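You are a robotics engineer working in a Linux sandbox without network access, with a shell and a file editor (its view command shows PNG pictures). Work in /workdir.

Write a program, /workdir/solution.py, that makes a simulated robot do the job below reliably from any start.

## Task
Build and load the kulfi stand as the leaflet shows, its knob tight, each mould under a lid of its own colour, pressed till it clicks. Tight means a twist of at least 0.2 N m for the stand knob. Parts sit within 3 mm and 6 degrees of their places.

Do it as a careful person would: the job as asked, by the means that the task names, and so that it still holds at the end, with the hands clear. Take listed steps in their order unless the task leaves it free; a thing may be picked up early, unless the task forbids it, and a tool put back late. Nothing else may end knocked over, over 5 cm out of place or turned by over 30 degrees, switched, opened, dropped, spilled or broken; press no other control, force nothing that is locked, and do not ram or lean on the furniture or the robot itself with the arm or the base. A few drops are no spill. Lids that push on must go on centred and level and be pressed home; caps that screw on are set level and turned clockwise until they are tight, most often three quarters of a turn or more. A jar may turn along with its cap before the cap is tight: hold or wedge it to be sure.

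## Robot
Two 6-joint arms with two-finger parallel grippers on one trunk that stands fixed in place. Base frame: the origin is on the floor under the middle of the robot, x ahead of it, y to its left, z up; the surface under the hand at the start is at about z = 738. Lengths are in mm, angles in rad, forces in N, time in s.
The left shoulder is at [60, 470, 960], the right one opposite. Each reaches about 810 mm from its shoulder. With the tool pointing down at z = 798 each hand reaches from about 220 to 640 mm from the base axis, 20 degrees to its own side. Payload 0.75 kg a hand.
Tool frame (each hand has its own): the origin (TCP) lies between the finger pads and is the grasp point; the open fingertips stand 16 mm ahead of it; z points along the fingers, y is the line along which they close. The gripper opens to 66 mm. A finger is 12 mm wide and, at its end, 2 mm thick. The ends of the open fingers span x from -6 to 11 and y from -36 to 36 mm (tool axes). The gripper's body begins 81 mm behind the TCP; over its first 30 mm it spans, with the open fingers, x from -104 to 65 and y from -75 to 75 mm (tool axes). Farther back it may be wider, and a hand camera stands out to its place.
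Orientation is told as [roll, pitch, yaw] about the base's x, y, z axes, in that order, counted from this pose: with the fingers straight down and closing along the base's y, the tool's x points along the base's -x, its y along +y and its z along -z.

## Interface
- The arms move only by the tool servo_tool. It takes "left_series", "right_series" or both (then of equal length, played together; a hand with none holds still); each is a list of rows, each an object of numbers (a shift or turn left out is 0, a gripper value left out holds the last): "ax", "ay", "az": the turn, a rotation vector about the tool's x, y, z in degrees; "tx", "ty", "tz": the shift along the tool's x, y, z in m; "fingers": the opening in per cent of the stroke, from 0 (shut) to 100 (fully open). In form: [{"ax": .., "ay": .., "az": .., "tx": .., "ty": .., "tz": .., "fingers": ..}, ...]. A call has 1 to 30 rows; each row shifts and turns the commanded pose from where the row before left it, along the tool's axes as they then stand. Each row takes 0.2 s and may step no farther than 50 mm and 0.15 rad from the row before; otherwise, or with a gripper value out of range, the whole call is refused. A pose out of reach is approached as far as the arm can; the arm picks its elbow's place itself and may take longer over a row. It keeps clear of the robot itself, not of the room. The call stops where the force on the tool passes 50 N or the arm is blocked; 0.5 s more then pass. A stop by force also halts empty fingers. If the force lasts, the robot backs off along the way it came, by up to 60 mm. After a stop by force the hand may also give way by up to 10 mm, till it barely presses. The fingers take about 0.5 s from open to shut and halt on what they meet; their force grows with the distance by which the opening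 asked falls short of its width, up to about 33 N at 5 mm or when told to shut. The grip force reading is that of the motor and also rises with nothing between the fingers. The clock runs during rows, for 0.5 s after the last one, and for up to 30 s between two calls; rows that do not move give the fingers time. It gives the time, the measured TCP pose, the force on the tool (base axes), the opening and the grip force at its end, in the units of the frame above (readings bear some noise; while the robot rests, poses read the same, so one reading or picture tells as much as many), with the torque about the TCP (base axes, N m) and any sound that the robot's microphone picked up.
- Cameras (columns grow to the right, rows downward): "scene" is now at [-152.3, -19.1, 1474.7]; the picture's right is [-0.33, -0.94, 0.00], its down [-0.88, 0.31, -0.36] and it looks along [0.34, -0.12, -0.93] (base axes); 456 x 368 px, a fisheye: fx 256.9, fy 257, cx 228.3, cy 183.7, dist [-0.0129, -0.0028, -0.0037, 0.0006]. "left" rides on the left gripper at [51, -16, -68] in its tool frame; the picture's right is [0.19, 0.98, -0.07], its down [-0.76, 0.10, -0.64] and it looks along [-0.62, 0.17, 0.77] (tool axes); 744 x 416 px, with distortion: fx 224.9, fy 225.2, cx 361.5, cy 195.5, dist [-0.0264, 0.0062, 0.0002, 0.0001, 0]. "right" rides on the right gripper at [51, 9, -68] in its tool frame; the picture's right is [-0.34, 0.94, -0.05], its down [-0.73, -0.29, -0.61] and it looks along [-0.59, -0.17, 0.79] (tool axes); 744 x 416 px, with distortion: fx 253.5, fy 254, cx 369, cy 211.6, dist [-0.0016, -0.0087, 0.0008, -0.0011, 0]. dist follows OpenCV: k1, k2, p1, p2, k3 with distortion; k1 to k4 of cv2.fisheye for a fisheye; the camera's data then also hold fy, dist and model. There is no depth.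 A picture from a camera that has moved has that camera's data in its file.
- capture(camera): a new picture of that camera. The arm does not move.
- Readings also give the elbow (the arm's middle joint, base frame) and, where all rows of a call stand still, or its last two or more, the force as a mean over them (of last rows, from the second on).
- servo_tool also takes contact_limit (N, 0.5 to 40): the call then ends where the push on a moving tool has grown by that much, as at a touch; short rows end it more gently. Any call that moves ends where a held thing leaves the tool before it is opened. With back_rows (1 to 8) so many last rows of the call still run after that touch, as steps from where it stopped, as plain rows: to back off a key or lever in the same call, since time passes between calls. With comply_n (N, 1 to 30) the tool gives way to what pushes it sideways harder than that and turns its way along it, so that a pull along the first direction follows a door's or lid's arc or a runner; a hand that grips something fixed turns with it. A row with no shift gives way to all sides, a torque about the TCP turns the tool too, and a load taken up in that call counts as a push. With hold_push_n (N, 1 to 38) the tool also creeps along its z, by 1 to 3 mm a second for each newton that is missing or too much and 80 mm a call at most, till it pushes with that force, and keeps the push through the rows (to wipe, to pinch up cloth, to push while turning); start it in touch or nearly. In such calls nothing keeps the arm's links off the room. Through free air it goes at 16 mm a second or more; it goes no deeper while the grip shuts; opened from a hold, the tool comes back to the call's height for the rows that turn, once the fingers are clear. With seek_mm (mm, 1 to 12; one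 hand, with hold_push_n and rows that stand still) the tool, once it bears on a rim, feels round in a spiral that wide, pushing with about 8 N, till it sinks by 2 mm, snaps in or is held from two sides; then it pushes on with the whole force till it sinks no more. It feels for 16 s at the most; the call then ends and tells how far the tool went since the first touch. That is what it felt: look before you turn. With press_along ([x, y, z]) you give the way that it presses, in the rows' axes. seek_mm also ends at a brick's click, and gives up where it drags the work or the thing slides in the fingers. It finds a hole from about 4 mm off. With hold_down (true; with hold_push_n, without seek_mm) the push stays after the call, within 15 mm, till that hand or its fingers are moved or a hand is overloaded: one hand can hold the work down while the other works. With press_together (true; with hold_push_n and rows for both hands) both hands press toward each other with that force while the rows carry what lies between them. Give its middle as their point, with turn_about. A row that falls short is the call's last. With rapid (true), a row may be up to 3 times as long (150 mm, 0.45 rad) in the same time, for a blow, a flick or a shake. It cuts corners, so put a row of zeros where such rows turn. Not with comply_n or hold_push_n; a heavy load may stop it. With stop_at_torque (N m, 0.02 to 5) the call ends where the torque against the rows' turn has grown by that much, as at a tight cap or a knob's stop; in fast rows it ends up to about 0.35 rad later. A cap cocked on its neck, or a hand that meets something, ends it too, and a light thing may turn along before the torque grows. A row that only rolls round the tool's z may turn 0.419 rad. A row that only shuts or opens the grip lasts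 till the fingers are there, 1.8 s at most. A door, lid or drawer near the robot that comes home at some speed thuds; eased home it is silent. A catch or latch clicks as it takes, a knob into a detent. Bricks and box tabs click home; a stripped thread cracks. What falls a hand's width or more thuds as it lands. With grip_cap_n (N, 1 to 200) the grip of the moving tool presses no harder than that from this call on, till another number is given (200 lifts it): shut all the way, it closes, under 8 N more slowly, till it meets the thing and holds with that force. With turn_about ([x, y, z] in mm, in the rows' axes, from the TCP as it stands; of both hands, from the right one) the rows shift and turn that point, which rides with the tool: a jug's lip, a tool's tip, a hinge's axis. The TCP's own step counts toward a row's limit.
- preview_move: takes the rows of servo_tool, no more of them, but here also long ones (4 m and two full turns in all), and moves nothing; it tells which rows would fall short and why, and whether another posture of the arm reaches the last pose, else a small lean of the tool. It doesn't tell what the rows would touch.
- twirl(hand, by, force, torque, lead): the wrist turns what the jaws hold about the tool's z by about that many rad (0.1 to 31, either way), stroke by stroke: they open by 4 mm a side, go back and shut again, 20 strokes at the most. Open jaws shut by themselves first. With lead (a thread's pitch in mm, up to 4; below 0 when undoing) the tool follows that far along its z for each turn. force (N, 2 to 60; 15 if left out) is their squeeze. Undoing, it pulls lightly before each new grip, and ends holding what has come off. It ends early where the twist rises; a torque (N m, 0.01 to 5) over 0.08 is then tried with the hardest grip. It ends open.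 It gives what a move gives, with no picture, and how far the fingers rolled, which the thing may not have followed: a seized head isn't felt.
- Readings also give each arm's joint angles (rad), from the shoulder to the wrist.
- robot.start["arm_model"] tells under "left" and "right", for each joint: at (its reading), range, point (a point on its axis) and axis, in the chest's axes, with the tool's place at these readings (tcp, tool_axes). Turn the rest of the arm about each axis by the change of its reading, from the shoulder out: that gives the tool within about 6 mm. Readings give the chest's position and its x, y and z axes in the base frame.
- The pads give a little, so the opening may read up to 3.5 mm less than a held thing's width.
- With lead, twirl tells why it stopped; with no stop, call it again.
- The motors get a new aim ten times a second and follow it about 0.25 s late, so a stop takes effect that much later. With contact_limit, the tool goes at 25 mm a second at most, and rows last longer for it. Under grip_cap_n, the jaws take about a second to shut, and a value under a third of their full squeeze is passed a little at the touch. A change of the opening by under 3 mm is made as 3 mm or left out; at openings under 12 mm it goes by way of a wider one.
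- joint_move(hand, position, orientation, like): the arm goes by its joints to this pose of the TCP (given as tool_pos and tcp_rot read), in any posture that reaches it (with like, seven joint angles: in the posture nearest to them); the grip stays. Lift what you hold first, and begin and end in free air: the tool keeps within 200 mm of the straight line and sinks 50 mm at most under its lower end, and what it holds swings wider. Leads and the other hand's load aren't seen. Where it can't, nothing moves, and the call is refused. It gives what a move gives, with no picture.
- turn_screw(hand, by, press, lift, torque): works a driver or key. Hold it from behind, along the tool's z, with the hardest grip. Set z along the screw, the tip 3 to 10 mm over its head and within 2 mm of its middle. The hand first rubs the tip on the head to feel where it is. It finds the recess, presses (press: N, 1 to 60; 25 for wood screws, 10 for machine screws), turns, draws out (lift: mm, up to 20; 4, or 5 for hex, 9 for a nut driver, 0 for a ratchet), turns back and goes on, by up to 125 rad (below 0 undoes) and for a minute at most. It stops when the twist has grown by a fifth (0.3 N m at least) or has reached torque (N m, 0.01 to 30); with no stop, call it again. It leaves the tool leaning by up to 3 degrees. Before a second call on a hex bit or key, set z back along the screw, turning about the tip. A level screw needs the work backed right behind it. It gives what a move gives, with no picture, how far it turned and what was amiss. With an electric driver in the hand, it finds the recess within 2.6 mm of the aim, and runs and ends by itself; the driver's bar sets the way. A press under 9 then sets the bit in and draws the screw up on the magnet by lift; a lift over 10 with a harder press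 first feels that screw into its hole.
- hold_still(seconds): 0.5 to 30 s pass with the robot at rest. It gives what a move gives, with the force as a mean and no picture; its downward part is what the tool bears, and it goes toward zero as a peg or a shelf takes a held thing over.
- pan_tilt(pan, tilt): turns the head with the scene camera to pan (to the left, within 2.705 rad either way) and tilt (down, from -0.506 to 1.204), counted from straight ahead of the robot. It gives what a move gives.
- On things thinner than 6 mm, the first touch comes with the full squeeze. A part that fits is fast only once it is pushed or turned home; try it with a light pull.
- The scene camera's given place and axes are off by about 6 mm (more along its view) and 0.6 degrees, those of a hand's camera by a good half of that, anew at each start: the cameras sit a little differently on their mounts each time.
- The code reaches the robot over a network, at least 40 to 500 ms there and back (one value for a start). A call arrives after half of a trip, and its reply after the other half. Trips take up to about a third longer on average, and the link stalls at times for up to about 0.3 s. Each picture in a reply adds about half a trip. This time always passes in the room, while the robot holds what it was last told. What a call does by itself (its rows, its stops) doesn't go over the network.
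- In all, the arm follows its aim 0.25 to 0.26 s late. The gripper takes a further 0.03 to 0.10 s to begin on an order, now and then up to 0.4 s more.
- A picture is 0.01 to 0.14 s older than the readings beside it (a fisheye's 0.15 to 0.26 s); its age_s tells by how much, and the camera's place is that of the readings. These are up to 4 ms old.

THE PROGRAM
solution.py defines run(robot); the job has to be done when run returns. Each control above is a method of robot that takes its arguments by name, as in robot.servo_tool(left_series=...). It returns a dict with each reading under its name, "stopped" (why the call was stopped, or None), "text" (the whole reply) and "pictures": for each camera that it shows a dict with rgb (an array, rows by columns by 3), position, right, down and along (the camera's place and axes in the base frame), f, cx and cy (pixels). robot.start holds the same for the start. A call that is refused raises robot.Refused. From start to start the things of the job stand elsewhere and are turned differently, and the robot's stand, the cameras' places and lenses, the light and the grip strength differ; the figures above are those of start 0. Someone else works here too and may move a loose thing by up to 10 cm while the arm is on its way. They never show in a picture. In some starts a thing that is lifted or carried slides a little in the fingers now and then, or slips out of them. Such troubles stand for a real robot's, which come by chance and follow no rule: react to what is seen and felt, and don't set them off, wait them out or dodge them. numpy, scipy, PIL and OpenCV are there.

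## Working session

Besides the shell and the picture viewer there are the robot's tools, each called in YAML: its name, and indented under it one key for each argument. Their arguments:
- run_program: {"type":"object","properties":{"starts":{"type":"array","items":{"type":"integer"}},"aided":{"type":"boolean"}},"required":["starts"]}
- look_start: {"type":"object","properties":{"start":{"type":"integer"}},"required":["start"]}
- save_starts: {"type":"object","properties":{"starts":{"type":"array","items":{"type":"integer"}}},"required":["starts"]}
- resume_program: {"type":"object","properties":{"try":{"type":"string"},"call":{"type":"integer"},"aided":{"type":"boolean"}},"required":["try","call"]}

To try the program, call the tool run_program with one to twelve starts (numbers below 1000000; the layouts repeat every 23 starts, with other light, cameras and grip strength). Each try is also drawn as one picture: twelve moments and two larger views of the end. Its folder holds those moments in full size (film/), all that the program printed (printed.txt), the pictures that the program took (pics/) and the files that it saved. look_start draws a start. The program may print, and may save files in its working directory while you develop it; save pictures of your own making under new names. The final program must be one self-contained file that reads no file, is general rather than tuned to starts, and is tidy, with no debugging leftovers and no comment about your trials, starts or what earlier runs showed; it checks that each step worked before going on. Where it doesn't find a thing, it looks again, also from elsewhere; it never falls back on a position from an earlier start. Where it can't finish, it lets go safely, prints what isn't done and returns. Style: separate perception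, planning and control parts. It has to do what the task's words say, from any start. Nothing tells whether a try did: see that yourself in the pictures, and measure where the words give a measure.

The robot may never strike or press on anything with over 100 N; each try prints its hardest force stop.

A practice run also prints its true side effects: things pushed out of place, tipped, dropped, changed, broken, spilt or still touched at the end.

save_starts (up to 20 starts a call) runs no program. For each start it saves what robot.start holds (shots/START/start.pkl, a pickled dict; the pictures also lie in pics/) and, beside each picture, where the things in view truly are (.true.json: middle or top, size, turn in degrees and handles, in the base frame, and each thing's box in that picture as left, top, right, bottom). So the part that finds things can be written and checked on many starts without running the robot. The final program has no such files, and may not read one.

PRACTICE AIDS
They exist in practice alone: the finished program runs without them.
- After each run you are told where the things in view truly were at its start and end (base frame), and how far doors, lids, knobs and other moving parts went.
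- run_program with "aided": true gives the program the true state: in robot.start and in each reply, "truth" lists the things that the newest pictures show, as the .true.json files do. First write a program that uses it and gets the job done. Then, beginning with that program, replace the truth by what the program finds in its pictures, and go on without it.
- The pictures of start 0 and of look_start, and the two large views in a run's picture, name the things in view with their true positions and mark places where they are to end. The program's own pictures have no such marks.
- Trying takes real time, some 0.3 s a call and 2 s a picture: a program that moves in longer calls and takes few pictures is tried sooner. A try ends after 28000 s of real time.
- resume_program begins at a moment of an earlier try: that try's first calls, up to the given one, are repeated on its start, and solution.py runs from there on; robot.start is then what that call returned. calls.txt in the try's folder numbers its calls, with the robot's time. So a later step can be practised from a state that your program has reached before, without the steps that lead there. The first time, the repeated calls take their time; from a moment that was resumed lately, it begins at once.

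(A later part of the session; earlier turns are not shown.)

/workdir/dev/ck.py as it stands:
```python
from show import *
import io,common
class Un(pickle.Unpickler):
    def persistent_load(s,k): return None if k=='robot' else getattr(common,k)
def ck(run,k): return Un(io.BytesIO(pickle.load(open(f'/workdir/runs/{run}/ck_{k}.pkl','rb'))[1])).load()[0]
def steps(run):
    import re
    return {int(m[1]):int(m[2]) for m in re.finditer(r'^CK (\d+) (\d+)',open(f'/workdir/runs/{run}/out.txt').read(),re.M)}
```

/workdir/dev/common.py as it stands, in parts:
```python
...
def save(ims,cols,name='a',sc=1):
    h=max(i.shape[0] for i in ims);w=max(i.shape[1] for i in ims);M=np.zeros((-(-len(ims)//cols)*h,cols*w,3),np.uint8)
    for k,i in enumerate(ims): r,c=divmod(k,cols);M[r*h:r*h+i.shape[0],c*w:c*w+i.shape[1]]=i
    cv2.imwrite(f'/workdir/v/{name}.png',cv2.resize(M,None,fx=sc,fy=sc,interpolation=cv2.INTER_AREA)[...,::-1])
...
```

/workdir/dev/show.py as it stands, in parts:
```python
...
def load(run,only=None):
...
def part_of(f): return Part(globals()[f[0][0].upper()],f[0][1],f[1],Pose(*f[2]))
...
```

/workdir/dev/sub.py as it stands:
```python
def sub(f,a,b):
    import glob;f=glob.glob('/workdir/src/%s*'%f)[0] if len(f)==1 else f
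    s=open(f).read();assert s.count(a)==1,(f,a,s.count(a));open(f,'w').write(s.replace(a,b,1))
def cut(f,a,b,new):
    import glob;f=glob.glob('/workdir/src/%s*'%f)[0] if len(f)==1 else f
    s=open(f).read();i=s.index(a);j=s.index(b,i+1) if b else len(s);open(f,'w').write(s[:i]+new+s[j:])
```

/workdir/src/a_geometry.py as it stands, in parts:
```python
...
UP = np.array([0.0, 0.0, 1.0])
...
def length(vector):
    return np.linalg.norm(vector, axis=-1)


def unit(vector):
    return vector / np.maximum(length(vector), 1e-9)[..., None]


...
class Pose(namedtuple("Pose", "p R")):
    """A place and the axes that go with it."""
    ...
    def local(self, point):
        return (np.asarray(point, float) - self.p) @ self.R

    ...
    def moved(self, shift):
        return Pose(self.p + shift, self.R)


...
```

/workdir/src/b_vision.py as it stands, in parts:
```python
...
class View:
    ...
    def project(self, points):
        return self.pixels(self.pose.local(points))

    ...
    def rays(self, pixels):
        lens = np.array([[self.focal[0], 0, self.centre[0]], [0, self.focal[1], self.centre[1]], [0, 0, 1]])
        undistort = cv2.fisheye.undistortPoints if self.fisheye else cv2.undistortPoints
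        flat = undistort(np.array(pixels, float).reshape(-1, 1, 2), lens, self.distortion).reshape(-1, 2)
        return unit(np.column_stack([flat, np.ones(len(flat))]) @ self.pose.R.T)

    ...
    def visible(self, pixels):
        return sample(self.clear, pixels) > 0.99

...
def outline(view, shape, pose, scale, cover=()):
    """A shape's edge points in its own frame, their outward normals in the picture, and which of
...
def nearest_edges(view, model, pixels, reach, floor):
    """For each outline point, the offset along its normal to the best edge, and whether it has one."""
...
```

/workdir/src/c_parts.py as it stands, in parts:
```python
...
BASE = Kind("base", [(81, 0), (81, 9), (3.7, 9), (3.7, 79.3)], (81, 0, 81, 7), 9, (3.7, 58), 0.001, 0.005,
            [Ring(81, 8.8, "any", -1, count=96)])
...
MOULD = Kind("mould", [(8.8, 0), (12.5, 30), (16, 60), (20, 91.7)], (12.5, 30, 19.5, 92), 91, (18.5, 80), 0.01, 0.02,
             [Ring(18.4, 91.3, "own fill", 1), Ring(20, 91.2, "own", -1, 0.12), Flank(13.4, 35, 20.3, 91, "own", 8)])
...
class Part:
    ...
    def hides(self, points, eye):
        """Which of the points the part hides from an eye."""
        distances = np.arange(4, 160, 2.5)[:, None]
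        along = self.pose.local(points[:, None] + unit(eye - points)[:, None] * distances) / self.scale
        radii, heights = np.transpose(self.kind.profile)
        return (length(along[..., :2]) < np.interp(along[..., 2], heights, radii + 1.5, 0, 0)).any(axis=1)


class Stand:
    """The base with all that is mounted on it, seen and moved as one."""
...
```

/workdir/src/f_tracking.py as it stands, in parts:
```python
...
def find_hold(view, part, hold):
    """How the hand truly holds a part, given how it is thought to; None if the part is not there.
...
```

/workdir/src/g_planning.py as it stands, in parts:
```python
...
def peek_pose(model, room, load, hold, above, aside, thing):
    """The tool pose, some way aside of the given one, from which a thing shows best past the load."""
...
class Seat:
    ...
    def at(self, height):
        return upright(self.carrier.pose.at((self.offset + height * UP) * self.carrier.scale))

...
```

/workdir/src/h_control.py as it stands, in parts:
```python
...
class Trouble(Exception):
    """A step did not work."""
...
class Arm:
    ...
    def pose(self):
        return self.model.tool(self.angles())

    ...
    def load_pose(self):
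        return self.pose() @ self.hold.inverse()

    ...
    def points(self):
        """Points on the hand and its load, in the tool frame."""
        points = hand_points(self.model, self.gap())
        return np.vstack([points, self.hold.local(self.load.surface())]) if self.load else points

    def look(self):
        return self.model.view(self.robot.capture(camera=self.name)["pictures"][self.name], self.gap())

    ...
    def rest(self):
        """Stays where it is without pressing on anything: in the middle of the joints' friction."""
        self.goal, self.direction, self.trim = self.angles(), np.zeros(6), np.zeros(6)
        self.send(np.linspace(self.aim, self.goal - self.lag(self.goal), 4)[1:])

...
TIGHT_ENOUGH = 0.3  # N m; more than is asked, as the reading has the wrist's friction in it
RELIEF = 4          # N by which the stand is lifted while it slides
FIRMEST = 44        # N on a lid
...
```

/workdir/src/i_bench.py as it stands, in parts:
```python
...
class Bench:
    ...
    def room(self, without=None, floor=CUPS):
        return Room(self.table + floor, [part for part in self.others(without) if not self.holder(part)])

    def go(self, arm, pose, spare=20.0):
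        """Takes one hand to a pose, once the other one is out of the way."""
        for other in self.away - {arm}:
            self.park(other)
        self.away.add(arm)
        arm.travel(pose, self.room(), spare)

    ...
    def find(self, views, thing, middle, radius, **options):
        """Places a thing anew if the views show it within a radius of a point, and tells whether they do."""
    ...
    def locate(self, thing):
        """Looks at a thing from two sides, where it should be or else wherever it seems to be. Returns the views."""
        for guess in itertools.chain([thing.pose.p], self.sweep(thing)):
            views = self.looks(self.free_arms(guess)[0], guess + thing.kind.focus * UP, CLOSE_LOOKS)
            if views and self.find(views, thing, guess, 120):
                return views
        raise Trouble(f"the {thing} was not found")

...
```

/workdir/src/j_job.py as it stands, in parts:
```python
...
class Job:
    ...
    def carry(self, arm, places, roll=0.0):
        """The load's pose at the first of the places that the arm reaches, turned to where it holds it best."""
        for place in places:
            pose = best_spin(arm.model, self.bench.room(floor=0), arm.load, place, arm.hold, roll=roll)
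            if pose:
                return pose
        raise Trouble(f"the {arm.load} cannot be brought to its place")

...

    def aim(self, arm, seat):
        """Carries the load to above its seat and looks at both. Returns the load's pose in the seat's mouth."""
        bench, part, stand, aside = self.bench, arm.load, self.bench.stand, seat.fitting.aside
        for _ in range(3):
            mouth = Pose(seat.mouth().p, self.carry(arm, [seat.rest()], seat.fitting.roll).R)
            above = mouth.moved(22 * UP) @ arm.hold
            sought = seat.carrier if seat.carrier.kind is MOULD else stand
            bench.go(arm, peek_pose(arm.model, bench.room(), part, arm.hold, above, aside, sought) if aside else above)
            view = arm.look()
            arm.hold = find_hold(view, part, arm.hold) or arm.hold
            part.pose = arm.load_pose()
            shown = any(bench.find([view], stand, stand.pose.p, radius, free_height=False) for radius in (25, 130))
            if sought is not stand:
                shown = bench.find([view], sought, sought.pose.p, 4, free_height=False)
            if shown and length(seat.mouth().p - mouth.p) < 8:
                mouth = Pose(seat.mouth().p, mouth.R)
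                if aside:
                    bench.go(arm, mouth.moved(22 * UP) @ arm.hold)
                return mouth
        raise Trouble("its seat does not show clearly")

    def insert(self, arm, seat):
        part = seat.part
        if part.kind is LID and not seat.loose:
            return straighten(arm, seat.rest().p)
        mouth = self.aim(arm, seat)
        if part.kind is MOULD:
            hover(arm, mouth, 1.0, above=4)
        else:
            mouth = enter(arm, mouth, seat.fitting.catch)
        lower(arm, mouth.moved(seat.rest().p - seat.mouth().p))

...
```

run_program:
  starts: [127,122,118,110]
  aided: true

```text
start 127: the program ran to its end; ended at 419 s after 182 calls; force stops 0; side effects: none; picture: runs/039_start127/film.png
truly, at the start (base frame, mm): kulfi stand base middle [480.0, 103.0, 793.0], turned -61.0 degrees; spacer tube middle [458.0, -117.0, 780.0], turned 38.0 degrees; mould holder disc middle [628.0, -136.0, 766.0], turned 5.0 degrees; pistachio kulfi mould middle [635.0, 444.0, 808.0], turned 114.0 degrees; rose kulfi mould middle [621.0, 284.0, 808.0], turned -41.0 degrees; mango kulfi mould middle [553.0, 370.0, 808.0], turned 95.0 degrees; pistachio kulfi mould middle [547.0, 291.0, 808.0], turned -34.0 degrees; rose kulfi mould middle [628.0, 364.0, 808.0], turned 58.0 degrees; mango kulfi mould middle [560.0, 450.0, 808.0], turned 129.0 degrees; stand knob middle [441.0, -177.0, 770.0], turned -148.0 degrees; green mould lid middle [408.0, 513.0, 766.0], turned -1.0 degrees; pink mould lid middle [487.0, 378.0, 768.0], turned -51.0 degrees; yellow mould lid middle [470.0, 309.0, 768.0], turned 147.0 degrees; green mould lid middle [496.0, 446.0, 768.0], turned -103.0 degrees; pink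 mould lid middle [412.0, 369.0, 768.0], turned -75.0 degrees; yellow mould lid middle [400.0, 293.0, 768.0], turned -168.0 degrees
truly, at the end (base frame, mm): kulfi stand base middle [315.0, 23.0, 793.0], turned -59.0 degrees; mould holder disc middle [314.0, 23.0, 816.0], turned 35.0 degrees; pistachio kulfi mould middle [635.0, 444.0, 808.0], turned 114.0 degrees; rose kulfi mould middle [621.0, 284.0, 808.0], turned -41.0 degrees; mango kulfi mould middle [553.0, 370.0, 808.0], turned 95.0 degrees; pistachio kulfi mould middle [547.0, 291.0, 808.0], turned -34.0 degrees; rose kulfi mould middle [628.0, 364.0, 808.0], turned 58.0 degrees; mango kulfi mould middle [560.0, 450.0, 808.0], turned 129.0 degrees; stand knob middle [441.0, -177.0, 770.0], turned -148.0 degrees; green mould lid middle [408.0, 513.0, 766.0], turned -1.0 degrees; pink mould lid middle [487.0, 378.0, 768.0], turned -51.0 degrees; yellow mould lid middle [470.0, 309.0, 768.0], turned 147.0 degrees; green mould lid middle [496.0, 446.0, 768.0], turned -103.0 degrees; pink mould lid middle [412.0, 369.0, 768.0], turned -75.0 degrees; yellow mould lid middle [400.0, 293.0, 768.0], turned -168.0 degrees; mould board middle [527.0, 373.0, 768.0], turned -95.0 degrees
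#178 STOP enough

start 122: the program ran to its end; ended at 384 s after 170 calls; force stops 0; side effects: none; picture: runs/039_start122/film.png
truly, at the start (base frame, mm): kulfi stand base middle [547.0, 27.0, 783.0], turned -102.0 degrees; spacer tube middle [615.0, -140.0, 771.0], turned -123.0 degrees; mould holder disc middle [611.0, -301.0, 757.0], turned 103.0 degrees; pistachio kulfi mould middle [690.0, 375.0, 799.0], turned -136.0 degrees; mango kulfi mould middle [606.0, 304.0, 799.0], turned 103.0 degrees; rose kulfi mould middle [671.0, 216.0, 799.0], turned 68.0 degrees; pistachio kulfi mould middle [597.0, 225.0, 799.0], turned -127.0 degrees; mango kulfi mould middle [616.0, 384.0, 799.0], turned -131.0 degrees; rose kulfi mould middle [680.0, 295.0, 799.0], turned -158.0 degrees; stand knob middle [429.0, -335.0, 761.0], turned 24.0 degrees; green mould lid middle [443.0, 417.0, 759.0], turned 39.0 degrees; yellow mould lid middle [527.0, 237.0, 759.0], turned -83.0 degrees; pink mould lid middle [524.0, 301.0, 759.0], turned -155.0 degrees; green mould lid middle [534.0, 389.0, 759.0], turned -86.0 degrees; yellow mould lid middle [442.0, 242.0, 759.0], turned 160.0 degrees; pink mould lid middle [457.0, 310.0, 759.0], turned 52.0 degrees
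truly, at the end (base frame, mm): kulfi stand base middle [322.0, 26.0, 783.0], turned -70.0 degrees; spacer tube middle [322.0, 27.0, 773.0], turned -91.0 degrees; mould holder disc middle [322.0, 27.0, 807.0], turned 149.0 degrees; pistachio kulfi mould middle [690.0, 375.0, 799.0], turned -136.0 degrees; mango kulfi mould middle [606.0, 304.0, 799.0], turned 103.0 degrees; rose kulfi mould middle [671.0, 216.0, 799.0], turned 68.0 degrees; pistachio kulfi mould middle [597.0, 225.0, 799.0], turned -127.0 degrees; mango kulfi mould middle [616.0, 384.0, 799.0], turned -131.0 degrees; rose kulfi mould middle [680.0, 295.0, 799.0], turned -158.0 degrees; stand knob middle [429.0, -335.0, 761.0], turned 24.0 degrees; green mould lid middle [443.0, 417.0, 759.0], turned 39.0 degrees; yellow mould lid middle [527.0, 237.0, 759.0], turned -83.0 degrees; pink mould lid middle [524.0, 301.0, 759.0], turned -155.0 degrees; green mould lid middle [534.0, 389.0, 759.0], turned -86.0 degrees; yellow mould lid middle [442.0, 242.0, 759.0], turned 160.0 degrees; pink mould lid middle [457.0, 310.0, 759.0], turned 52.0 degrees
#166 STOP enough

start 118: the program ran to its end; ended at 396 s after 176 calls; force stops 0; side effects: none; picture: runs/039_start118/film.png
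truly, at the start (base frame, mm): kulfi stand base middle [590.0, 19.0, 788.0], turned 13.0 degrees; spacer tube middle [398.0, -179.0, 776.0], turned -178.0 degrees; mould holder disc middle [573.0, -322.0, 763.0], turned 119.0 degrees; mango kulfi mould middle [566.0, 262.0, 803.0], turned 69.0 degrees; rose kulfi mould middle [652.0, 203.0, 803.0], turned -67.0 degrees; pistachio kulfi mould middle [618.0, 352.0, 803.0], turned 73.0 degrees; mango kulfi mould middle [549.0, 337.0, 803.0], turned 62.0 degrees; rose kulfi mould middle [635.0, 278.0, 803.0], turned -55.0 degrees; pistachio kulfi mould middle [582.0, 188.0, 803.0], turned -171.0 degrees; stand knob middle [376.0, -300.0, 767.0], turned 16.0 degrees; yellow mould lid middle [486.0, 151.0, 764.0], turned 81.0 degrees; pink mould lid middle [494.0, 254.0, 764.0], turned -43.0 degrees; green mould lid middle [431.0, 389.0, 756.0], turned -88.0 degrees; yellow mould lid middle [392.0, 170.0, 761.0], turned -103.0 degrees; pink mould lid middle [434.0, 218.0, 764.0], turned -69.0 degrees; green mould lid middle [485.0, 326.0, 764.0], turned -88.0 degrees
truly, at the end (base frame, mm): kulfi stand base middle [319.0, 19.0, 788.0], turned 19.0 degrees; mould holder disc middle [319.0, 18.0, 810.0], turned 171.0 degrees; mango kulfi mould middle [566.0, 262.0, 803.0], turned 69.0 degrees; rose kulfi mould middle [652.0, 203.0, 803.0], turned -67.0 degrees; pistachio kulfi mould middle [618.0, 352.0, 803.0], turned 73.0 degrees; mango kulfi mould middle [549.0, 337.0, 803.0], turned 62.0 degrees; rose kulfi mould middle [635.0, 278.0, 803.0], turned -55.0 degrees; pistachio kulfi mould middle [582.0, 188.0, 803.0], turned -171.0 degrees; stand knob middle [376.0, -300.0, 767.0], turned 16.0 degrees; yellow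 mould lid middle [486.0, 151.0, 764.0], turned 81.0 degrees; pink mould lid middle [494.0, 254.0, 764.0], turned -43.0 degrees; green mould lid middle [431.0, 389.0, 756.0], turned -88.0 degrees; yellow mould lid middle [392.0, 170.0, 761.0], turned -103.0 degrees; pink mould lid middle [434.0, 218.0, 764.0], turned -69.0 degrees; green mould lid middle [485.0, 326.0, 764.0], turned -88.0 degrees; lid board middle [496.0, -285.0, 759.0], turned -97.0 degrees
#172 STOP enough

start 110: the program ran to its end; ended at 420 s after 165 calls; force stops 0; side effects: none; picture: runs/039_start110/film.png
truly, at the start (base frame, mm): kulfi stand base middle [516.0, 59.0, 793.0], turned -94.0 degrees; spacer tube middle [472.0, -169.0, 781.0], turned -170.0 degrees; mould holder disc middle [652.0, -185.0, 766.0], turned -157.0 degrees; mango kulfi mould middle [606.0, 355.0, 808.0], turned 38.0 degrees; pistachio kulfi mould middle [692.0, 422.0, 808.0], turned 51.0 degrees; rose kulfi mould middle [667.0, 265.0, 808.0], turned -99.0 degrees; mango kulfi mould middle [619.0, 434.0, 808.0], turned -134.0 degrees; pistachio kulfi mould middle [593.0, 277.0, 808.0], turned 116.0 degrees; rose kulfi mould middle [679.0, 343.0, 808.0], turned 76.0 degrees; stand knob middle [477.0, -260.0, 770.0], turned 49.0 degrees; yellow mould lid middle [529.0, 299.0, 768.0], turned 42.0 degrees; green mould lid middle [479.0, 462.0, 768.0], turned 135.0 degrees; pink mould lid middle [536.0, 379.0, 768.0], turned 115.0 degrees; yellow mould lid middle [437.0, 312.0, 768.0], turned 95.0 degrees; green mould lid middle [553.0, 450.0, 768.0], turned -153.0 degrees; pink mould lid middle [442.0, 372.0, 768.0], turned 26.0 degrees
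truly, at the end (base frame, mm): kulfi stand base middle [321.0, 23.0, 793.0], turned -88.0 degrees; mould holder disc middle [321.0, 23.0, 816.0], turned -124.0 degrees; mango kulfi mould middle [606.0, 355.0, 808.0], turned 38.0 degrees; pistachio kulfi mould middle [692.0, 422.0, 808.0], turned 51.0 degrees; rose kulfi mould middle [667.0, 265.0, 808.0], turned -99.0 degrees; mango kulfi mould middle [619.0, 434.0, 808.0], turned -134.0 degrees; pistachio kulfi mould middle [593.0, 277.0, 808.0], turned 116.0 degrees; rose kulfi mould middle [679.0, 343.0, 808.0], turned 76.0 degrees; stand knob middle [477.0, -262.0, 770.0], turned 50.0 degrees; yellow mould lid middle [529.0, 299.0, 768.0], turned 42.0 degrees; green mould lid middle [479.0, 462.0, 768.0], turned 135.0 degrees; pink mould lid middle [536.0, 379.0, 768.0], turned 115.0 degrees; yellow mould lid middle [437.0, 312.0, 768.0], turned 95.0 degrees; green mould lid middle [553.0, 450.0, 768.0], turned -153.0 degrees; pink mould lid middle [442.0, 372.0, 768.0], turned 26.0 degrees; mould board middle [580.0, 360.0, 768.0], turned -99.0 degrees
#161 STOP enough
```

```bash
cd /workdir; for r in runs/039_*; do echo $r; grep -A2 "find_hold disc" $r/out.txt | cut -c1-110; grep " dr \| enter" $r/out.txt | sed 's/  */ /g' | cut -c1-170; done
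```

```text
runs/039_start110
  fit find_hold disc [145] sup 0.80 seen 0.46 p [ 415.3 -133.9  856.6] d [-0.4  0.9 -0. ] ax [-0.1 -0.4]
  fit recognise stand [145] sup 0.58 seen 0.51 p [323.3  23.3 743. ] d [ 0.6 -1.7  0. ] ax [ 0.2 -0. ]
  settle #149 tries 2 [0.22 0.74 4.88] trim [ 0.  0. -0.  1.  2.  2.]
 dr #75 [323.6 26.1 741.9] gap 8.3 M 0.06 Fz -12 goal [325. 25. 796.] F [8.7, -11.7, -12.4] ([325.0, 22.0, 793.0], 0, 748.0)
 dr #76 [322.9 26. 741.7] gap 8.3 M -0.12 Fz -2 goal [328. 23. 796.] F [-8.4, 12.2, -2.5] ([324.0, 22.0, 793.0], 0, 748.0)
 enter r 7 calls #112 [323.1 23.2 825.4] gap 20.7 M -0.02 Fz -3 to [324.2 24.9 832.5]
 enter r 6 calls #153 [321.9 23.4 826.7] gap 24.6 M 0.04 Fz 4 to [323.3 23.3 832.5]
runs/039_start118
  fit find_hold disc [145] sup 0.72 seen 0.54 p [ 433.1 -187.5  909.4] d [-0.6  0.1  0. ] ax [ 0.1 -0.1]
  fit recognise stand [145] sup 0.76 seen 0.69 p [315.8  18.6 746. ] d [-1.5  0.8  0. ] ax [-0.  0.]
  settle #151 tries 4 [-0.52 -0.19  0.06] trim [ 1. -4. -3. -2.  2.  3.]
 dr #77 [314.7 21.4 746.3] gap 7.8 M 0.03 Fz -15 goal [320. 20. 798.] F [7.3, -11.6, -15.2] ([321.0, 19.0, 788.0], 0, 745.0)
 dr #78 [312.2 20. 746.1] gap 7.8 M -0.01 Fz -1 goal [319. 19. 798.] F [-2.5, 7.2, -0.7] ([319.0, 18.0, 788.0], 0, 745.0)
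 enter r 8 calls #117 [313.6 18.9 825.7] gap 21.2 M 0.01 Fz 4 to [314.8 19.1 831.4]
 enter r 17 calls #164 [314. 19.3 824.1] gap 22.0 M -0.00 Fz 3 to [315.8 18.6 831.4]
runs/039_start122
  fit find_hold disc [148] sup 0.82 seen 0.39 p [ 439.6 -181.   900.8] d [-0.6  0.7 -0.9] ax [ 0.  -0.6]
  fit recognise stand [148] sup 0.68 seen 0.32 p [321.3  25.9 736. ] d [-1.6 -0.1  0. ] ax [-0. -0.]
  settle #154 tries 4 [1.69 0.26 3.39] trim [-0. -3.  1.  2.  3.  1.]
 dr #77 [332.5 32.2 734.9] gap 8.2 M -0.02 Fz -13 goal [325. 25. 792.] F [13.2, -11.9, -13.3] ([335.0, 30.0, 783.0], 0, 739.0)
 dr #78 [320. 28.9 735. ] gap 8.2 M -0.01 Fz -15 goal [315. 22. 792.] F [11.2, -8.8, -14.8] ([323.0, 26.0, 783.0], 0, 739.0)
 dr #79 [318.7 28.9 734.9] gap 8.2 M 0.02 Fz -2 goal [323. 24. 792.] F [-7.7, 14.4, -2.1] ([322.0, 26.0, 783.0], 0, 739.0)
 enter r 8 calls #118 [318.9 25. 818.9] gap 21.3 M -0.01 Fz 3 to [320.2 26. 825.7]
 enter r 8 calls #158 [319.6 25.8 819.3] gap 25.0 M 0.01 Fz 3 to [321.3 25.9 825.7]
runs/039_start127
  fit find_hold disc [159] sup 0.83 seen 0.56 p [ 385.7 -207.4  911.4] d [-0.3  0.9 -0.2] ax [-0.4 -0.3]
  fit recognise stand [159] sup 0.53 seen 0.82 p [322.9  21.3 742. ] d [0.5 0.6 0. ] ax [-0.   0.2]
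  settle #163 tries 2 [0.29 0.41 3.7 ] trim [-1. -3.  5.  5. -4. -6.]
 dr #77 [323.7 23. 743.2] gap 8.3 M 0.05 Fz -14 goal [325. 25. 796.] F [5.8, -8.3, -13.6] ([316.0, 22.0, 794.0], 0, 748.0)
 dr #78 [322.7 23.6 742.2] gap 8.3 M 0.02 Fz -14 goal [323. 24. 796.] F [6.2, -8.8, -13.6] ([315.0, 23.0, 793.0], 0, 748.0)
 enter r 20 calls #129 [321.9 21.7 828.7] gap 22.3 M -0.01 Fz 3 to [322.6 23.3 831.5]
 enter r 9 calls #170 [321.8 21.6 829.3] gap 23.1 M 0.00 Fz 4 to [323. 21.3 831.5]
```

```bash
cd /workdir/dev; cat > t26.py <<'E'
from show import *
ims=[]
for a in sys.argv[2:]:
    run,n=a.split(':');V,M=load(run,[int(n)]);v=V[int(n)];im=v.rgb.astype(np.uint8);P=[part_of(f) for f in v.rec['fits']];i=[p.kind for p in P].index(BASE);S=Stand(P[i])
    for p in P[i+1:]:
        if p.kind is BASE: break
        S.parts.append(p)
    o=outline(v,S.edges,S.pose,S.scale,P[:i]+S.parts);px=v.project(S.pose.at(o.points));off,ok=nearest_edges(v,o,px,2,1.5)
    for p,g in zip(px[o.exposed&v.visible(px)],(ok&(abs(off)<S.slack))[o.exposed&v.visible(px)]): cv2.circle(im,tuple((p*16).astype(int).tolist()),16,(0,255,0) if g else (255,0,0),-1,cv2.LINE_AA,4)
    ims.append(im)
save(ims,int(sys.argv[1]))
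E
python t26.py 2 039_start127:159 039_start110:145
```

```text
(no output)
```

View /workdir/v/a.png

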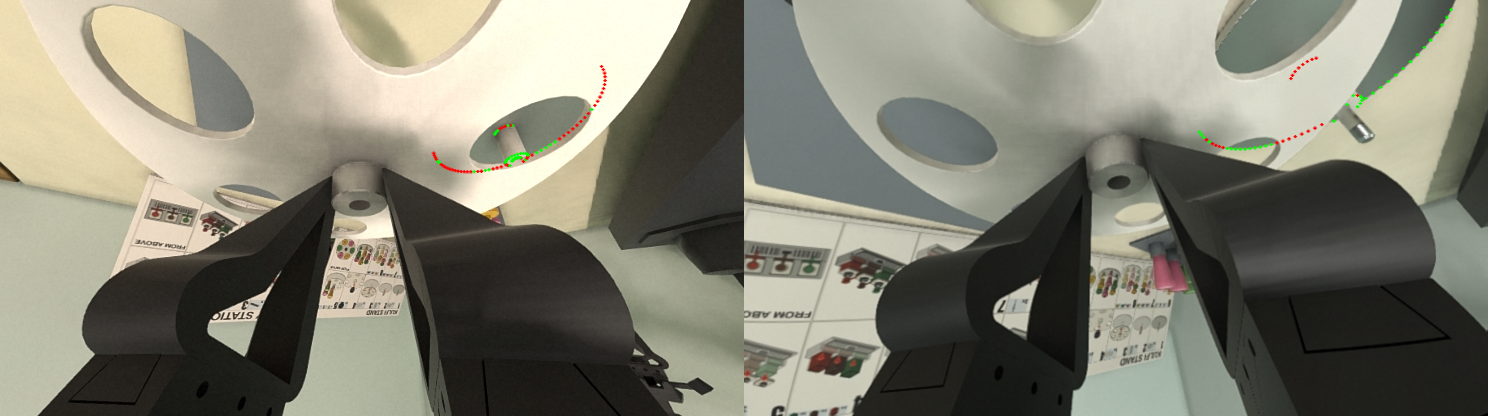

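```bash
cd /workdir/dev && python - <<'E'
from sub import *
cut('c','        distances = np.arange(4, 160, 2.5)','        radii, heights','''        rays, size = unit(eye - points), np.hypot(self.radius, self.height / 2)
        distances = np.sum((self.pose.at(self.height / 2 * UP) - points) * rays, axis=1)[:, None] + np.arange(-size, size, 2.5)
        along = self.pose.local(points[:, None] + rays[:, None] * np.maximum(distances, 4)[..., None]) / self.scale
''')
sub('h','RELIEF = 4 ','RELIEF = 3 ')
cut('j','    def aim','    def insert','''    def aim(self, arm, seat):
        """Carries the load to above its seat and looks at both; where the seat does not show, the other
        hand looks for it. Returns the load's pose in the seat's mouth."""
        bench, part, stand, aside = self.bench, arm.load, self.bench.stand, seat.fitting.aside
        sought, located = seat.carrier if seat.carrier.kind is MOULD else stand, False
        for _ in range(4):
            mouth = Pose(seat.mouth().p, self.carry(arm, [seat.rest()], seat.fitting.roll).R)
            above = mouth.moved(22 * UP) @ arm.hold
            bench.go(arm, peek_pose(arm.model, bench.room(), part, arm.hold, above, aside, sought) if aside else above)
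            view = arm.look()
            arm.hold = find_hold(view, part, arm.hold) or arm.hold
            part.pose = arm.load_pose()
            shown = any(bench.find([view], stand, stand.pose.p, radius, free_height=False) for radius in (25, 130))
            if sought is not stand:
                shown = bench.find([view], sought, sought.pose.p, 4, free_height=False)
            if not (shown or located):
                located = bench.locate(stand)
            elif length(seat.mouth().p - mouth.p) < 8:
                mouth = Pose(seat.mouth().p, mouth.R)
                if aside:
                    bench.go(arm, mouth.moved(22 * UP) @ arm.hold)
                return mouth
        raise Trouble("its seat does not stay in place")

''')
E
python t25.py 036_start122 036_start119 036_start120 036_start121 036_start140 034_start117 032_start108 039_start127 039_start110
```

```text
122 [ 415. -135.  871.][-92 160   0] 0.26 0.0s
119 [ 442. -105.  872.][-70 171  12] 0.74 [ 14 -53  -1] 1.00 [27 48 -5] 1.00 [33 44  0] 1.00 [ 21 -51   0] 1.00 [ 28 -48   0] 1.00 [ 33 -44   0] 1.00 0.0s
120 [446. -99. 869.][-71 171   0] 0.72 [27 48 -2] 1.00 [21 51 -2] 1.00 [33 44  0] 1.00 [  7 -55   0] 1.00 [ 14 -53   0] 1.00 [  7 -55   0] 1.00 0.0s
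121 [ 489. -143.  926.][-62 232  55] 0.87 [21 51 -4] 1.00 [14 53 -2] 1.00 [21 51 -2] 1.00 [  7 -55   0] 1.00 [ 14 -53   0] 1.00 [  7 -55   0] 1.00 0.0s
140 [ 488. -139.  917.][-92 222  55] 0.93 [ 21 -51   0] 1.00 [27 48 -5] 1.00 [21 51 -2] 1.00 [33 44  0] 1.00 [  0 -55   0] 1.00 [  7 -55   0] 1.00 0.0s
117 [ 378. -201.  919.][-92 222  55] 0.70 0.0s
108 [ 370. -170.  877.][-71 171   0] 0.61 [ 14 -53   0] 1.00 [27 48 -7] 1.00 [20 51 -5] 1.00 [  0 -55   0] 1.00 [ -7 -55   0] 0.98 [ 14 -53   0] 1.00 0.0s
127 [ 452. -110.  877.][-43 179  20] 0.50 0.0s
110 [ 453. -108.  878.][-45 179  16] 0.51 0.0s
```

```bash
cd /workdir && cat mk.sh && ls runs | tail -20 && wc -l src/*
```

```text
#!/bin/bash
cd /workdir; cat src/*.py "$@" > solution.py
if [ -n "$CK" ]; then python - "$CK" >> solution.py <<'P'
import sys,base64,pickle
n,b=pickle.load(open(sys.argv[1],'rb'));print('STATE=(%d,%r)'%(n,base64.b64encode(b)));print('resume at call',n,file=sys.stderr)
P
fi
033_start107
034_start113
034_start114
034_start115
034_start116
034_start117
034_start118
035_start116
036_start119
036_start120
036_start121
036_start122
036_start127
036_start140
037_start140
038_start140
039_start110
039_start118
039_start122
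039_start127
  168 src/a_geometry.py
  251 src/b_vision.py
  196 src/c_parts.py
  200 src/d_survey.py
   36 src/e_leaflet.py
   55 src/f_tracking.py
  212 src/g_planning.py
  348 src/h_control.py
  149 src/i_bench.py
  236 src/j_job.py
 1851 total
```

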